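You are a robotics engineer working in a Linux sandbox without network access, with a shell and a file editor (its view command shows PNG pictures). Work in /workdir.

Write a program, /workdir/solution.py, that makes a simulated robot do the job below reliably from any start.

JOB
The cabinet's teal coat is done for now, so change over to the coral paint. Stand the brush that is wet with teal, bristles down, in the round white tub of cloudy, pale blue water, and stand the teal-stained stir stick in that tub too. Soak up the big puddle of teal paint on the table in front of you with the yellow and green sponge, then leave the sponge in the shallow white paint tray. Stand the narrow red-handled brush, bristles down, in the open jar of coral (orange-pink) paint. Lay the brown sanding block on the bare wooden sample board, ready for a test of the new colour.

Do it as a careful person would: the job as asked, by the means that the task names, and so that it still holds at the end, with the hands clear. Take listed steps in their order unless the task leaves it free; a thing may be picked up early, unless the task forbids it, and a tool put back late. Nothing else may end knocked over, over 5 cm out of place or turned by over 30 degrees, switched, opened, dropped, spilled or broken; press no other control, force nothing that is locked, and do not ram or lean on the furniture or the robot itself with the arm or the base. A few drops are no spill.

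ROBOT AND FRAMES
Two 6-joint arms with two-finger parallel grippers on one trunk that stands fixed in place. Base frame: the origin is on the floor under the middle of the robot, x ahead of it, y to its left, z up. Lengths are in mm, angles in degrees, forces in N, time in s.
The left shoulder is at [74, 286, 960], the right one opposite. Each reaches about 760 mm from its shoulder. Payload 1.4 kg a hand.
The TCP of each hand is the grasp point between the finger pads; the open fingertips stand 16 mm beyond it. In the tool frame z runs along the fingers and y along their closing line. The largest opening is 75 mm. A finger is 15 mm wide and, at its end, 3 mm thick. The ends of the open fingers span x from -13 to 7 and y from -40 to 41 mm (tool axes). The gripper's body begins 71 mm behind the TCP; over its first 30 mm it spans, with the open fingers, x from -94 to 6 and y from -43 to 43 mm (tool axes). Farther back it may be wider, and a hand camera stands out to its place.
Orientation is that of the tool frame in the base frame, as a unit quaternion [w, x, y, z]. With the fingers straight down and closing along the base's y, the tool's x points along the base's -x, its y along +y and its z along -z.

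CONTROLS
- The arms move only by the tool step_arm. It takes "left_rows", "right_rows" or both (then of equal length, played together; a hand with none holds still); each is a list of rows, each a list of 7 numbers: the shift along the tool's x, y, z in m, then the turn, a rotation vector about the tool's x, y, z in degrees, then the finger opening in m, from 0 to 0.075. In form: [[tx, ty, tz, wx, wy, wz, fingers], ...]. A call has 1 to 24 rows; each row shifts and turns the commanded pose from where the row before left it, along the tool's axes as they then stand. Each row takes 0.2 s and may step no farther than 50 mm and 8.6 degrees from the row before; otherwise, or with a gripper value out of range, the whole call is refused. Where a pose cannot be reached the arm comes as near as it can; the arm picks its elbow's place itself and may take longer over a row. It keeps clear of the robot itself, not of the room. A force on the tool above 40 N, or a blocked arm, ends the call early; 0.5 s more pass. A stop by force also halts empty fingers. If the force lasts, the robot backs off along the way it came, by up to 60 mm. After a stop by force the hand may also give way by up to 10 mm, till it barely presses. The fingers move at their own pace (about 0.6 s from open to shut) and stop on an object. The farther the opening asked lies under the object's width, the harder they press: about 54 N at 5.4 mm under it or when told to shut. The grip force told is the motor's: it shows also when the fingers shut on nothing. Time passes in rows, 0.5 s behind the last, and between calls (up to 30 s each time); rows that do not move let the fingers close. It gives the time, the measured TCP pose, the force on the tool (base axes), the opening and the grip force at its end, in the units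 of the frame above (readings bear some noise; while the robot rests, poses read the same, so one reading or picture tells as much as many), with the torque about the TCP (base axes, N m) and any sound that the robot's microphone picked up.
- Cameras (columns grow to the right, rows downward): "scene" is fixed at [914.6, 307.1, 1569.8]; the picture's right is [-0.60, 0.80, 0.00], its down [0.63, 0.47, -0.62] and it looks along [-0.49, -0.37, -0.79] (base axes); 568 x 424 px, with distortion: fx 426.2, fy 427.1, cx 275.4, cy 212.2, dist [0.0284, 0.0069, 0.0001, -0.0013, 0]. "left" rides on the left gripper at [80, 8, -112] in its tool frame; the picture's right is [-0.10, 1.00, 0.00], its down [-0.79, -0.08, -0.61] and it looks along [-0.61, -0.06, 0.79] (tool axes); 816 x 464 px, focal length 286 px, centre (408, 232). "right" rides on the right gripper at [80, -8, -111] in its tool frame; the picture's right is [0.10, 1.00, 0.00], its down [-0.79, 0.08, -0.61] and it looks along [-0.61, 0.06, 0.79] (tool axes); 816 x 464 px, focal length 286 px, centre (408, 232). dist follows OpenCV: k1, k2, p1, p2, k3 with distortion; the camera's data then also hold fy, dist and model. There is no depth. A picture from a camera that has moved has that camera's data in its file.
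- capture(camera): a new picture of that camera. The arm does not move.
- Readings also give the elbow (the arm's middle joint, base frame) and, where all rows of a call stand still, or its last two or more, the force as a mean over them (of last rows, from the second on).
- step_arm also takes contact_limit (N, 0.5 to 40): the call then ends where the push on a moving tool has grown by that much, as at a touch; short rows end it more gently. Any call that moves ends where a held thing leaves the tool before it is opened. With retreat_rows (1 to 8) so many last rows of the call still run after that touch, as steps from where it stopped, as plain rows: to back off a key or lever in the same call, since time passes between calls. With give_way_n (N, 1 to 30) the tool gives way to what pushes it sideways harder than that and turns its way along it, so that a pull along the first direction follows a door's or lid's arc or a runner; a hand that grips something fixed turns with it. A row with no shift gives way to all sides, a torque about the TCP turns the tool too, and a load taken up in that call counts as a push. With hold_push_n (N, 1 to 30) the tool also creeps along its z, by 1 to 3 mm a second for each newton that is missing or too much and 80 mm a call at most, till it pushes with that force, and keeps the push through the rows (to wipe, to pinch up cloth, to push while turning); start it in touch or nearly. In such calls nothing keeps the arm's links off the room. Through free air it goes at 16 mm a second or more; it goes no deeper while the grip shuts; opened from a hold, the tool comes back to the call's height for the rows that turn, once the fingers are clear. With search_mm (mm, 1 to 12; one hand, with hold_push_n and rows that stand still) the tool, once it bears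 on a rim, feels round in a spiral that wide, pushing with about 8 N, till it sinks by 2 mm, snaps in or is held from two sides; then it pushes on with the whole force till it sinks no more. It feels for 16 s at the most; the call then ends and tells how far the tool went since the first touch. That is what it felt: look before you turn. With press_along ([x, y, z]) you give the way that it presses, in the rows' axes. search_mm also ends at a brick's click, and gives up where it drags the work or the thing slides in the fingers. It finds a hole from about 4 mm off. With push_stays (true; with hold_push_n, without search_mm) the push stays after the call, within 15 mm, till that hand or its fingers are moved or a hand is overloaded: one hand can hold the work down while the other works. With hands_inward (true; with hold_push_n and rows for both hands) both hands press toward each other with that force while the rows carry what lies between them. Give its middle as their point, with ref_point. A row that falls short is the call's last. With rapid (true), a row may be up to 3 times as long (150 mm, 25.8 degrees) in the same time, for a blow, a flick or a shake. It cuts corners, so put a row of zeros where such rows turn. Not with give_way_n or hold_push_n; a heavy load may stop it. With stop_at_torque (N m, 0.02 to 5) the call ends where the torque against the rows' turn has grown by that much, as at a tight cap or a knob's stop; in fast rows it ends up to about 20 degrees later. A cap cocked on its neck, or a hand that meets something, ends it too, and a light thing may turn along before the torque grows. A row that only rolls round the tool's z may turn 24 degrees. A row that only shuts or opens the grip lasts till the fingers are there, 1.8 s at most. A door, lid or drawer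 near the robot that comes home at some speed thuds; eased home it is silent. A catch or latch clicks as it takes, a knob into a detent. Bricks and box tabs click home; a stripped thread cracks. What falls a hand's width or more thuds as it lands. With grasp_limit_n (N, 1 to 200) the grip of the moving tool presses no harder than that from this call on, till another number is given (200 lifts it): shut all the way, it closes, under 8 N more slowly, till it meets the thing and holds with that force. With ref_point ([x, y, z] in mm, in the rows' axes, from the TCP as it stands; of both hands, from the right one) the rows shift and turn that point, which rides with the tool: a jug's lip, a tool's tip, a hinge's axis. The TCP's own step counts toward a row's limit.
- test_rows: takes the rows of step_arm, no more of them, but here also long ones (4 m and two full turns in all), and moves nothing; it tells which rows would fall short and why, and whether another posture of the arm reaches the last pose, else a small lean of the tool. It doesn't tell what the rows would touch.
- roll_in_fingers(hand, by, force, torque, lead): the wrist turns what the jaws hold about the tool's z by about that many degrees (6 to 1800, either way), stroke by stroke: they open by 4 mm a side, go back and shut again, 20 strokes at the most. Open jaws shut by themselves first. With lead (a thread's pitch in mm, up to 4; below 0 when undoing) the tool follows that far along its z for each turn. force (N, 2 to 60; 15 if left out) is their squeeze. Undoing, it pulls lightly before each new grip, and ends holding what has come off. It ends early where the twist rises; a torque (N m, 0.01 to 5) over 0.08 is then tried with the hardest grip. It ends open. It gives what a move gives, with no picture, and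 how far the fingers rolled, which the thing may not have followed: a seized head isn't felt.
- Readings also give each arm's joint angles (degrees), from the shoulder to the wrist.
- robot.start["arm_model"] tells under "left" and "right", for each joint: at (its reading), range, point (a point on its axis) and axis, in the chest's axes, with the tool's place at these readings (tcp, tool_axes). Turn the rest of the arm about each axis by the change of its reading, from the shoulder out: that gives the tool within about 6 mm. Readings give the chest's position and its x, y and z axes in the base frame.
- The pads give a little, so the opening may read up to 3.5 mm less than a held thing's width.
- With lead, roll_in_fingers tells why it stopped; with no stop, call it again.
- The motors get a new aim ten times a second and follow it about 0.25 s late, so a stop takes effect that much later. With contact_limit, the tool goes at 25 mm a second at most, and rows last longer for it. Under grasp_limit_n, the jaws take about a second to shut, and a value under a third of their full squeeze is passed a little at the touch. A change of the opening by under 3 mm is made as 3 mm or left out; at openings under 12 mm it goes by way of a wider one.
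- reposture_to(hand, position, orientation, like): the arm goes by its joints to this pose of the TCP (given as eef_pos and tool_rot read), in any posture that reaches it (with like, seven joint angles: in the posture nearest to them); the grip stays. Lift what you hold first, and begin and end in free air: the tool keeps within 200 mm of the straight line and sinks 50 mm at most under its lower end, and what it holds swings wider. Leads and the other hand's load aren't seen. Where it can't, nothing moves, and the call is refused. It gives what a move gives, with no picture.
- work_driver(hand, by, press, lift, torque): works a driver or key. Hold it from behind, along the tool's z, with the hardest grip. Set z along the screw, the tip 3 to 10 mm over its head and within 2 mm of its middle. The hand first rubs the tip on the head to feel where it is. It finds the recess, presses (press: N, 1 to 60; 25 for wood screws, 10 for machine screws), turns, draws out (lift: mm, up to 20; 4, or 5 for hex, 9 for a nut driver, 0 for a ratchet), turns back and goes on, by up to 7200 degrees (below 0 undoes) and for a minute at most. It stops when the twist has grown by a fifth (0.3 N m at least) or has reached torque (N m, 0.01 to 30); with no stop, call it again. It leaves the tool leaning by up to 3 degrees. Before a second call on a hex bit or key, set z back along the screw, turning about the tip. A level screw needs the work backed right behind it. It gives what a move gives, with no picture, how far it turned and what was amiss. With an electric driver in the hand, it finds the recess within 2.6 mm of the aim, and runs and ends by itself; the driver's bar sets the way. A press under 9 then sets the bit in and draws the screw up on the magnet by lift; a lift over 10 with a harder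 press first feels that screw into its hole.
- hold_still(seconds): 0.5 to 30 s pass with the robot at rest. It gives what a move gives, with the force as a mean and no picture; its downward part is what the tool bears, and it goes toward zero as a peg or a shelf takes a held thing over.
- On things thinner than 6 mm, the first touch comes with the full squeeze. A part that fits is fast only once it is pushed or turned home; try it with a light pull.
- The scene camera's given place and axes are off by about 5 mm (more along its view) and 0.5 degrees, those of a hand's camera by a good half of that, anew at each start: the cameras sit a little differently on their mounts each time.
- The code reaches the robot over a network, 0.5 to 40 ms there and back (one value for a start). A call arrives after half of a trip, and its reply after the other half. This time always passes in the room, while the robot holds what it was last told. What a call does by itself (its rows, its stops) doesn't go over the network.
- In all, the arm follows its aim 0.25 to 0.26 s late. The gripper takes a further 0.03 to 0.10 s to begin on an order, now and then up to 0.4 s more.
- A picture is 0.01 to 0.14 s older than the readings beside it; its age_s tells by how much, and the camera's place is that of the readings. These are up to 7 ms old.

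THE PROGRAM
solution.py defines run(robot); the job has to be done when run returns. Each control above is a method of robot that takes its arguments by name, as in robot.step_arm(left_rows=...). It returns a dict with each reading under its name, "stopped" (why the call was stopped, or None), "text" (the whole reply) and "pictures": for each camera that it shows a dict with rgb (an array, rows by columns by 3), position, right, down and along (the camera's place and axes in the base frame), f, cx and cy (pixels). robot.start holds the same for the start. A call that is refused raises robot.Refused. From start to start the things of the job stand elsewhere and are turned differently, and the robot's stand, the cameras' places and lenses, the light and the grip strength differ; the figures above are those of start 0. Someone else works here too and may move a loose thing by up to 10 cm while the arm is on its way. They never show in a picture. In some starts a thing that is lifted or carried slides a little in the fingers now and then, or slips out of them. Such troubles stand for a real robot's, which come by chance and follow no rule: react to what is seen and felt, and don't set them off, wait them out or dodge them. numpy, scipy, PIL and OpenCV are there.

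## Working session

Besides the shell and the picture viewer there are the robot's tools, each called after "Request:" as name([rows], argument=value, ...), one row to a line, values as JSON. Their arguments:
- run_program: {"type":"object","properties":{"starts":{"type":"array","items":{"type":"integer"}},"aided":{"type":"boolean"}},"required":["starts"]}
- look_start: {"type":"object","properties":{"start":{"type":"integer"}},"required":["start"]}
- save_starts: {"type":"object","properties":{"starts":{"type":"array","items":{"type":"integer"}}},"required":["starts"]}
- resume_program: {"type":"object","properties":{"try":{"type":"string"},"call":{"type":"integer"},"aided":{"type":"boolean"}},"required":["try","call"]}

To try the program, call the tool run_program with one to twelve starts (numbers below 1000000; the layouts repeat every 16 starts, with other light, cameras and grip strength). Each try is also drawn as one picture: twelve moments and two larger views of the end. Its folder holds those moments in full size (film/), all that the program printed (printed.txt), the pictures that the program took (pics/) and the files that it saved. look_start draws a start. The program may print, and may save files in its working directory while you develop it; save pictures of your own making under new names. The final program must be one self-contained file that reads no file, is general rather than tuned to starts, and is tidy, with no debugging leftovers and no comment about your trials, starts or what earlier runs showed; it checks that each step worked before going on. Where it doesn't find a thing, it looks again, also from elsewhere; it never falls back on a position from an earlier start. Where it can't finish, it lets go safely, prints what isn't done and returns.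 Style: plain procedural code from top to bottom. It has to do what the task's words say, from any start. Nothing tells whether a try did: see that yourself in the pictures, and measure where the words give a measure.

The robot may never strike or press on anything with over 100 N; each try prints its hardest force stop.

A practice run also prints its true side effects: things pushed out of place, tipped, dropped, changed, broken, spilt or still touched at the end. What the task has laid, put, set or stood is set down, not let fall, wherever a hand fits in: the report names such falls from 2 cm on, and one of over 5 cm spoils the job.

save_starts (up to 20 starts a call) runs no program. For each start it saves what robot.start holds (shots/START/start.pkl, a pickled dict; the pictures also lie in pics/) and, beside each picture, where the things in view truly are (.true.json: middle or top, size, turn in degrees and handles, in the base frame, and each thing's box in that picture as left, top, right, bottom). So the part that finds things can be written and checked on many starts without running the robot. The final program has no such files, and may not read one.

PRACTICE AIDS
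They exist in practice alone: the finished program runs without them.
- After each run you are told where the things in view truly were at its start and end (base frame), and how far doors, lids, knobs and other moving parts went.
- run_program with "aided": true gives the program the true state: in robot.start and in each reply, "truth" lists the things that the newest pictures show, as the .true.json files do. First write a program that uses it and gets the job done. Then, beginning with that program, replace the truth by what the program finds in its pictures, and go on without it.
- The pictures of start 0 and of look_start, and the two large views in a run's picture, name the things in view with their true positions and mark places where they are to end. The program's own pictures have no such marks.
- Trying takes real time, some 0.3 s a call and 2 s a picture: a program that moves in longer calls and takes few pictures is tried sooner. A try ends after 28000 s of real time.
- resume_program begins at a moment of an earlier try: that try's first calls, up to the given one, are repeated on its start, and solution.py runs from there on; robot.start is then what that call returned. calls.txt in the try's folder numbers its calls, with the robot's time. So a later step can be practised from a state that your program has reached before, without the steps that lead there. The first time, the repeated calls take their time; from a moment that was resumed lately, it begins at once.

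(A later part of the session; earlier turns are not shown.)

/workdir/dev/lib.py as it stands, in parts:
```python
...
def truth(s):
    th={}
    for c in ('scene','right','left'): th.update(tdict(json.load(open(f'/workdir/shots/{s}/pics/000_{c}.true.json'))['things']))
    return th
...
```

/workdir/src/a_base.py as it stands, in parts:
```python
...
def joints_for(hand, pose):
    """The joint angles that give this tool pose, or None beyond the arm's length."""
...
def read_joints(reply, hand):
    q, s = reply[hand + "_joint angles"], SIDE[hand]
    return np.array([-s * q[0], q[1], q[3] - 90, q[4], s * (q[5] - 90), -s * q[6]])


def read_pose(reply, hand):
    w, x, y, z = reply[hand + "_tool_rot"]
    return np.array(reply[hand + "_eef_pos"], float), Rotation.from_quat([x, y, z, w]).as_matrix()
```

View /workdir/start0/pics/000_scene.png

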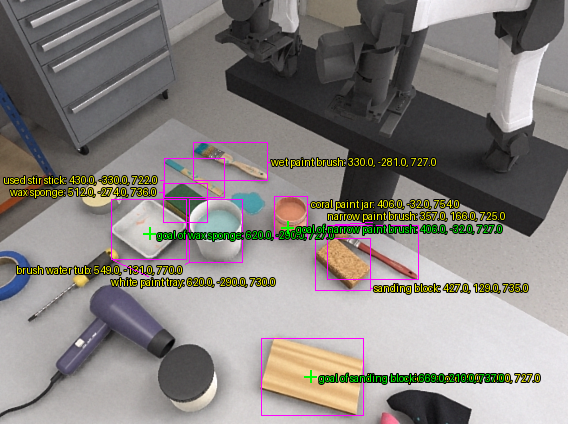

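View /workdir/start0/pics/000_right.png

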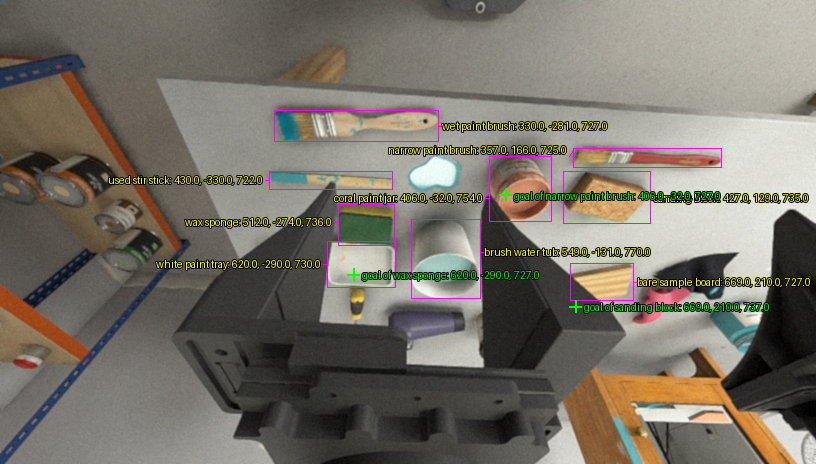

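```bash
cd /workdir; cat > dev/t.py <<'E'
exec(open('/workdir/dev/lib.py').read())
for s in range(16):
    T=truth(s)
    print(s,' '.join('%s(%d,%d,%d)'%(n.split()[0][:4],*T[n]) if YAW_RANGE[n]>1 else '%s(%d,%d)'%(n.split()[0][:4],*T[n][:2]) for n in THINGS))
import json
for t in json.load(open('shots/0/pics/000_scene.true.json'))['things']: print({k:v for k,v in t.items() if k!='box'})
E
python dev/t.py; ls runs/*; cat runs/003_start1/calls.txt | head -20
```

```text
0 teal(330,-281,-84) stir(430,-330,-90) red(357,166,-89) spon(512,-274,-92) sand(427,129,79) samp(669,210,-68) tray(620,-290,-90) tub(549,-131) cora(406,-32)
1 teal(400,-238,-90) stir(480,-280,-90) red(428,311,-97) spon(540,-230,112) sand(499,249,-90) samp(676,150,178) tray(668,-255,89) tub(653,-48) cora(495,65)
2 teal(450,-238,-90) stir(511,-337,81) red(509,155,174) spon(594,-224,165) sand(559,344,-102) samp(770,189,108) tray(731,-267,-86) tub(680,-22) cora(515,24)
3 teal(400,-238,-90) stir(468,-278,84) red(400,259,-84) spon(529,-232,-96) sand(469,227,92) samp(631,260,177) tray(670,-240,-90) tub(645,-77) cora(666,94)
4 teal(400,-188,-90) stir(480,-230,-90) red(416,209,-93) spon(535,-188,-106) sand(517,263,-94) samp(690,315,-24) tray(678,-175,90) tub(688,48) cora(535,92)
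5 teal(450,-238,-90) stir(521,-309,-104) red(419,173,-105) spon(611,-307,-102) sand(547,149,0) samp(760,204,0) tray(734,-263,94) tub(660,-100) cora(669,24)
6 teal(397,-176,-87) stir(456,-331,-85) red(411,349,-89) spon(537,-199,102) sand(489,298,-65) samp(670,324,38) tray(670,-190,-90) tub(685,-37) cora(486,84)
7 teal(382,-255,-72) stir(470,-422,12) red(432,256,-169) spon(520,-273,167) sand(490,137,-79) samp(667,283,-26) tray(670,-240,-90) tub(640,-91) cora(734,54)
8 teal(389,-289,88) stir(480,-280,-90) red(410,246,-93) spon(543,-258,-169) sand(507,271,157) samp(703,177,-170) tray(670,-240,-90) tub(631,-75) cora(446,50)
9 teal(383,-190,-83) stir(483,-248,-91) red(398,221,-90) spon(546,-266,116) sand(494,265,128) samp(683,261,11) tray(675,-216,-87) tub(610,-50) cora(619,83)
10 teal(450,-238,-90) stir(479,-405,10) red(421,106,80) spon(586,-277,-168) sand(552,328,-177) samp(773,225,-13) tray(720,-240,-90) tub(711,-98) cora(681,23)
11 teal(350,-288,-90) stir(416,-323,95) red(337,71,115) spon(502,-300,107) sand(463,172,-99) samp(624,238,44) tray(620,-290,-90) tub(605,-147) cora(498,-22)
12 teal(350,-238,-90) stir(417,-319,-76) red(327,134,-105) spon(510,-260,90) sand(448,232,76) samp(642,214,53) tray(628,-248,-2) tub(630,-107) cora(454,55)
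13 teal(401,-243,-95) stir(480,-280,-90) red(431,337,-91) spon(529,-268,-98) sand(468,142,-59) samp(684,239,10) tray(658,-257,-106) tub(675,-20) cora(487,14)
14 teal(418,-225,-107) stir(501,-328,-92) red(411,214,105) spon(560,-260,90) sand(507,221,-84) samp(708,262,-140) tray(670,-240,-90) tub(721,-40) cora(585,-54)
15 teal(400,-188,-90) stir(480,-230,-90) red(372,334,-106) spon(540,-208,-93) sand(409,178,0) samp(642,277,125) tray(676,-213,2) tub(618,-40) cora(459,59)
{'name': 'wet paint brush', 'centre': [330.0, -281.0, 727.0], 'size': [228.0, 43.0, 14.0], 'yaw': -84.0, 'tilt': 0, 'foot_top_z': [719.0, 734.0]}
{'name': 'brush water tub', 'centre': [549.0, -131.0, 770.0], 'size': [116.0, 113.0, 100.0], 'yaw': 1.0, 'tilt': 0, 'foot_top_z': [720.0, 820.0]}
{'name': 'used stir stick', 'centre': [430.0, -330.0, 722.0], 'size': [200.0, 18.0, 4.0], 'yaw': -90.0, 'tilt': 0, 'foot_top_z': [720.0, 724.0]}
{'name': 'wax sponge', 'centre': [512.0, -274.0, 736.0], 'corners': [[544.0, -231.0, 723.0], [484.0, -228.0, 723.0], [480.0, -317.0, 737.0], [540.0, -320.0, 723.0]], 'top_z': 752.0}
{'name': 'white paint tray', 'centre': [620.0, -290.0, 730.0], 'size': [135.0, 120.0, 20.0], 'yaw': -90.0, 'tilt': 0, 'foot_top_z': [720.0, 740.0]}
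{'name': 'sanding block', 'centre': [427.0, 129.0, 735.0], 'size': [110.0, 62.0, 30.0], 'yaw': 79.0, 'tilt': 0, 'foot_top_z': [720.0, 750.0]}
{'name': 'bare sample board', 'centre': [669.0, 210.0, 727.0], 'size': [180.0, 100.0, 14.0], 'yaw': -68.0, 'tilt': 0, 'foot_top_z': [720.0, 734.0]}
{'name': 'narrow paint brush', 'centre': [357.0, 166.0, 725.0], 'size': [228.0, 22.0, 10.0], 'yaw': -89.0, 'tilt': 0, 'foot_top_z': [719.0, 731.0]}
{'name': 'coral paint jar', 'centre': [406.0, -32.0, 754.0], 'size': [78.0, 78.0, 68.0], 'yaw': -94.0, 'tilt': 0, 'foot_top_z': [720.0, 788.0]}
runs/002_start0:
calls.txt
film
film.png
pics
printed.txt
solution.py

runs/003_start1:
calls.txt
film
film.png
log.pkl
pics
printed.txt
solution.py

runs/003_start2:
calls.txt
film
film.png
log.pkl
pics
printed.txt
solution.py

runs/003_start3:
calls.txt
film
film.png
log.pkl
pics
printed.txt
solution.py

runs/003_start7:
calls.txt
film
film.png
log.pkl
pics
printed.txt
solution.py
1 2.8 s step_arm
2 5.1 s step_arm
3 5.1 s capture
4 7.7 s step_arm
5 7.7 s capture
6 9.0 s step_arm
7 9.0 s capture
8 10.7 s step_arm
9 10.7 s capture
10 12.1 s step_arm
11 12.1 s capture
12 14.8 s step_arm
13 14.8 s capture
14 17.8 s step_arm
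15 17.8 s capture
16 19.6 s step_arm
17 19.6 s capture
18 21.3 s step_arm
19 21.3 s capture
20 22.5 s step_arm
```

```bash
cd /workdir; cat dev/exp1.py; cat > dev/t.py <<'E'
exec(open('/workdir/dev/lib.py').read())
np.set_printoptions(precision=2)
for s in (1,3):
    L=pickle.load(open(f'runs/003_start{s}/log.pkl','rb'));prev={}
    for i,e in enumerate(L):
        h=e['cam']
        if h=='scene': continue
        c=e['cmd'];c=c[h] if isinstance(c,dict) else c
        qc=joints_for(h,c);qm=joints_for(h,read_pose(e['read'],h));qr=read_joints(e['read'],h)
        d=qc-prev.get(h,qc);prev[h]=qc
        print(s,i,h[0],'q',qc.round(0),'dir',np.sign(d*(abs(d)>1)).astype(int),'lag',qm-qc,'model %.2f'%np.abs(qm-qr).max())
E
python dev/t.py
```

```text
LOG=[]
def snap(robot,r,cam):
    c=robot.capture(camera=cam)
    LOG.append(dict(cam=cam,pic=c['pictures'][cam],truth=c.get('truth'),read={k:v for k,v in r.items() if k not in('pictures','truth')},cmd=dict(CMD)))
    pickle.dump(LOG,open('log.pkl','wb'))
def run(robot):
    st=robot.start
    for h in SIDE: CMD[h]=pose(st,h)
    T={t['name']:t for t in st['truth']}
    rng=np.random.default_rng(int(abs(st['left_eef_pos'][1])*10))
    park=lambda h:(np.array([230,470*SIDE[h],1000.]),orient(30*SIDE[h],80,0))
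    for h in SIDE: r=play(robot,h,jpath(h,*park(h)))
    snap(robot,r,'scene')
    for h,names in (('right',['wet paint brush','used stir stick','wax sponge','white paint tray','brush water tub']),('left',['narrow paint brush','sanding block','bare sample board','coral paint jar'])):
        for n in names:
            c=np.array(T[n]['centre']);k=0
            for tr in range(4000):
                az=np.degrees(np.arctan2(c[1]-300*SIDE[h],c[0]-60))
                R=orient(az,rng.uniform(10,90),rng.uniform(-110,110)*(k%2),rng.uniform(-20,20))
                p=c+[rng.uniform(-120,30),rng.uniform(-60,60),0];p[2]=rng.uniform(860,940)
                if margin(ik(h,p,R))<8: continue
                cam=p+R@[80,0,-112];d=R.T@(c-cam);d/=np.linalg.norm(d)
                ang=np.degrees(np.arctan2(-d[0],d[2]))
                if not(8<ang<36 and abs(d[1])<0.4): continue
                path=jpath(h,p,R)
                if min((pp+RR@v)[2] for pp,RR in path for v in ([0,0,16],[110,0,-112],[-94,0,-71],[0,50,-60],[0,-50,-60]))<845: continue
                r=play(robot,h,path+[path[-1]]);snap(robot,r,h)
                print(h,n,p,np.array(r[h+'_eef_pos'])-p,joints(r,h)-ik(h,p,R),r[h+'_ft_force']);k+=1
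                if k==3: break
        r=play(robot,h,jpath(h,*park(h)))
    snap(robot,r,'scene')
1 1 r q [ 27. -11.  42.  34. -15.  16.] dir [0 0 0 0 0 0] lag [-0.72  1.02 -0.66  0.04  0.49 -0.54] model 0.16
1 2 r q [ 40. -16.  60.  18. -37.  10.] dir [ 1 -1  1 -1 -1 -1] lag [-0.37  0.64 -0.58  0.26  0.18  0.18] model 0.14
1 3 r q [  9.   5.  36.  44. -10.  -1.] dir [-1  1 -1  1  1 -1] lag [ 0.22 -0.3   0.24 -0.29 -0.48  0.39] model 0.07
1 4 r q [-4. -4. 30. 41.  0. -6.] dir [-1 -1 -1 -1  1 -1] lag [ 0.38  0.32  0.35  0.51 -0.36  0.38] model 0.08
1 5 r q [ 23. -10.  49.  10. -23. -56.] dir [ 1 -1  1 -1 -1 -1] lag [-0.08  0.7  -0.72  0.73  0.37  0.38] model 0.08
1 6 r q [ 8.  8. 17. 48.  9.  5.] dir [-1  1 -1  1  1  1] lag [ 0.23 -0.16  0.07 -0.08 -0.46 -0.1 ] model 0.09
1 7 r q [ 15.  61. -51.  77. -15.   7.] dir [ 1  1 -1  1 -1  1] lag [-0.06 -1.55  2.98 -1.51  0.63 -0.22] model 0.40
1 8 r q [ 2.  3. 33. 19.  6.  6.] dir [-1 -1  1 -1  1  0] lag [ 0.02  0.74 -1.44  0.66 -0.26 -0.06] model 0.07
1 9 r q [ 2. 13. 23. 20.  6. -5.] dir [ 0  1 -1  0  0 -1] lag [-0.12 -0.33  0.28 -0.39 -0.36  0.27] model 0.06
1 10 r q [  5.  59. -50.  54.   6.   1.] dir [ 1  1 -1  1  0  1] lag [-0.29 -1.06  2.03 -1.6  -0.29 -0.32] model 0.34
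1 11 r q [ -2.  26.  27. -16.  17. -96.] dir [-1 -1  1 -1  1 -1] lag [ 0.21  0.87 -1.1   1.32 -0.49  0.29] model 0.22
1 12 r q [  4.  52. -42.  53. -15.  -0.] dir [ 1  1 -1  1 -1  1] lag [-0.17 -0.22 -0.57  0.11  0.4   0.17] model 0.12
1 13 r q [ 18.  65. -54.  43.  11.  -4.] dir [ 1  1 -1 -1  1 -1] lag [ 0.18 -0.69  0.54 -0.61 -0.39  0.64] model 0.30
1 14 r q [ 35.  41.   6. -11. -27.  66.] dir [ 1 -1  1 -1 -1  1] lag [ 0.03  1.36 -0.31  0.21  0.11 -0.07] model 0.05
1 15 r q [26. 34.  1. 12. -7.  2.] dir [-1 -1 -1  1  1 -1] lag [ 0.05  0.86  0.48 -0.68 -0.24  0.11] model 0.12
1 16 l q [ 8.  5. 25. 48.  5.  7.] dir [0 0 0 0 0 0] lag [-0.2  -0.37 -0.08 -0.07 -0.7  -0.2 ] model 0.07
1 17 l q [  4.  -7.  42.  40.  -1. -95.] dir [-1 -1  1 -1 -1 -1] lag [-0.08  0.26 -0.06  0.01  0.25 -0.27] model 0.06
1 18 l q [-15.   3.  27.  51.  13. -17.] dir [-1  1 -1  1  1  1] lag [ 0.09 -0.42  0.73 -0.34 -0.35 -0.68] model 0.09
1 19 l q [  6.  41. -29.  74. -21.  13.] dir [ 1  1 -1  1 -1  1] lag [ 0.15 -0.77  0.19  0.28  0.52 -0.38] model 0.08
1 20 l q [  1.  38. -23.  68. -11.  43.] dir [-1 -1  1 -1  1  1] lag [ 0.58  0.44  0.24  0.02 -0.42 -0.2 ] model 0.03
1 21 l q [ -4.  52. -41.  78.  -8.   3.] dir [-1  1 -1  1  1 -1] lag [ 0.57 -1.    0.88 -0.5  -0.58  0.69] model 0.12
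1 22 l q [-12.  50. -35.  43.   3.   1.] dir [-1 -1  1 -1  1 -1] lag [ 0.29  0.73 -0.1   0.4  -0.43  0.34] model 0.12
1 23 l q [-29.  42. -21.  49.  22.  85.] dir [-1 -1  1  1  1  1] lag [ 0.28  0.92 -0.26 -0.32 -0.45 -0.39] model 0.08
1 24 l q [ -4.  58. -41.  43. -21.   8.] dir [ 1  1 -1 -1 -1 -1] lag [-0.08 -0.95  1.03 -0.49  0.38 -0.1 ] model 0.15
1 25 l q [-35.  42. -21.  57.  12.  -7.] dir [-1 -1  1  1  1 -1] lag [-0.29  0.77  0.12 -0.66 -0.24 -0.35] model 0.09
1 26 l q [-20.  55. -44.  79.  -5. -31.] dir [ 1  1 -1  1 -1 -1] lag [ 0.12 -0.64  0.05  0.2   0.33  0.23] model 0.15
1 27 l q [-43.  32. -17.  62.  14. -14.] dir [-1 -1  1 -1  1  1] lag [ 0.28  0.67 -0.37  0.45 -0.57 -0.34] model 0.04
3 1 r q [ 29.  -4.  40.  46. -23.  20.] dir [0 0 0 0 0 0] lag [-0.4  -0.8   0.1  -0.04  0.67 -0.52] model 0.09
3 2 r q [ 3. -8. 50. 20.  8. 11.] dir [-1 -1  1 -1  1 -1] lag [ 0.26  0.27 -0.49  0.53 -0.64  0.31] model 0.11
3 3 r q [ 25.  19.  14.  49. -12.  14.] dir [ 1  1 -1  1 -1  1] lag [-0.03 -0.8   0.74 -0.23  0.33 -0.39] model 0.04
3 4 r q [ 14.  43. -25.  73. -16.  11.] dir [-1  1 -1  1 -1 -1] lag [-0.02 -1.34  1.33 -0.61  0.36  0.21] model 0.06
3 5 r q [-8. -0. 35. 23.  9. 74.] dir [-1 -1  1 -1  1  1] lag [ 0.22  0.35 -0.15  0.12 -0.4  -0.11] model 0.03
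3 6 r q [ -8.   8.  26.  46.  21. -11.] dir [ 0  1 -1  1  1 -1] lag [ 0.09 -0.37  0.33 -0.15 -0.51  0.31] model 0.07
3 7 r q [ 10.  20.  18.  24. -10.   2.] dir [ 1  1 -1 -1 -1  1] lag [-0.05 -0.57  0.38  0.54  0.27 -0.05] model 0.09
3 8 r q [ -0.  34. -16.  53.   5.  73.] dir [-1  1 -1  1  1  1] lag [ 0.18 -0.93  0.82 -0.47 -0.36 -0.17] model 0.09
3 9 r q [ 9.  5. 23. 29. 18.  0.] dir [ 1 -1  1 -1  1 -1] lag [-0.02  0.7  -0.48  0.34 -0.15  0.27] model 0.07
3 10 r q [  5.  42. -13.  29. -11.  -0.] dir [-1  1 -1  0 -1  0] lag [ 0.31 -0.91  0.9  -0.23  0.24  0.31] model 0.12
3 11 r q [  4.  51. -44.  66.  16. -60.] dir [-1  1 -1  1  1 -1] lag [ 0.3  -0.7   0.43 -0.37 -0.44  0.38] model 0.20
3 12 r q [ 12.  64. -60.  73.  -3.   6.] dir [ 1  1 -1  1 -1  1] lag [-0.08 -0.55 -0.02  0.07  0.17 -0.27] model 0.25
3 13 r q [ 27.  56. -48.  53. -10.   5.] dir [ 1 -1  1 -1 -1 -1] lag [ 0.04  0.75  0.17 -0.12  0.22  0.31] model 0.15
3 14 r q [ 15.  52. -16.  11.   1.  97.] dir [-1 -1  1 -1  1  1] lag [ 0.26  0.95 -0.13  0.13 -0.51 -0.21] model 0.21
3 15 r q [ 28.  58. -49.  54.   5.   6.] dir [ 1  1 -1  1  1 -1] lag [-0.13 -0.92  0.98 -0.86 -0.32  0.37] model 0.28
3 16 l q [-11. -15.  59.  12.  -6.  -4.] dir [0 0 0 0 0 0] lag [ 0.32  0.47 -0.7   0.72  0.03  0.51] model 0.10
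3 17 l q [-32.   9.  37.  24.  24.  64.] dir [-1  1 -1  1  1  1] lag [ 0.15 -0.68  0.64 -0.42 -0.68 -0.18] model 0.10
3 18 l q [  3.  -8.  49.  18. -11.   9.] dir [ 1 -1  1 -1 -1 -1] lag [ 0.11  0.53 -0.47  0.33 -0.1   0.79] model 0.13
3 19 l q [ -9.  -0.  41.  20. -20.   1.] dir [-1  1 -1  1 -1 -1] lag [ 0.02 -0.39  0.53 -0.36  0.45  0.66] model 0.09
3 20 l q [-26.  -0.  48.  12.  29.   4.] dir [-1  0  1 -1  1  1] lag [ 0.24 -0.33 -0.44  0.54 -0.66 -0.23] model 0.05
3 21 l q [-10.  24.  -1.  63.  -8.  -0.] dir [ 1  1 -1  1 -1 -1] lag [-0.09 -0.71  0.81 -0.35  0.15  0.33] model 0.09
3 22 l q [  4.  37. -16.  44. -20.   7.] dir [ 1  1 -1 -1 -1  1] lag [-0.12 -0.69  0.73 -0.02  0.6  -0.25] model 0.08
3 23 l q [  1.  39. -16.  46. -15. -91.] dir [-1  1  0  1  1 -1] lag [ 0.32 -0.53 -0.07 -0.25 -0.46  0.55] model 0.06
3 24 l q [  1.  55. -40.  54. -14.   5.] dir [ 0  1 -1  1  0  1] lag [-0.03 -0.8   0.66 -0.46 -0.09 -0.33] model 0.10
3 25 l q [-18.  56. -42.  46.  12.   0.] dir [-1  0 -1 -1  1 -1] lag [-0.03 -1.02  0.93 -0.19 -0.67  0.46] model 0.22
3 26 l q [ -25.   29.   23.  -11.   23. -105.] dir [-1 -1  1 -1  1 -1] lag [ 0.21  0.7  -0.55  0.86 -0.65  0.49] model 0.11
3 27 l q [-21.  54. -40.  51. -15.  -2.] dir [ 1  1 -1  1 -1  1] lag [-0.06 -0.69  0.56 -0.53  0.04 -0.07] model 0.26
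```

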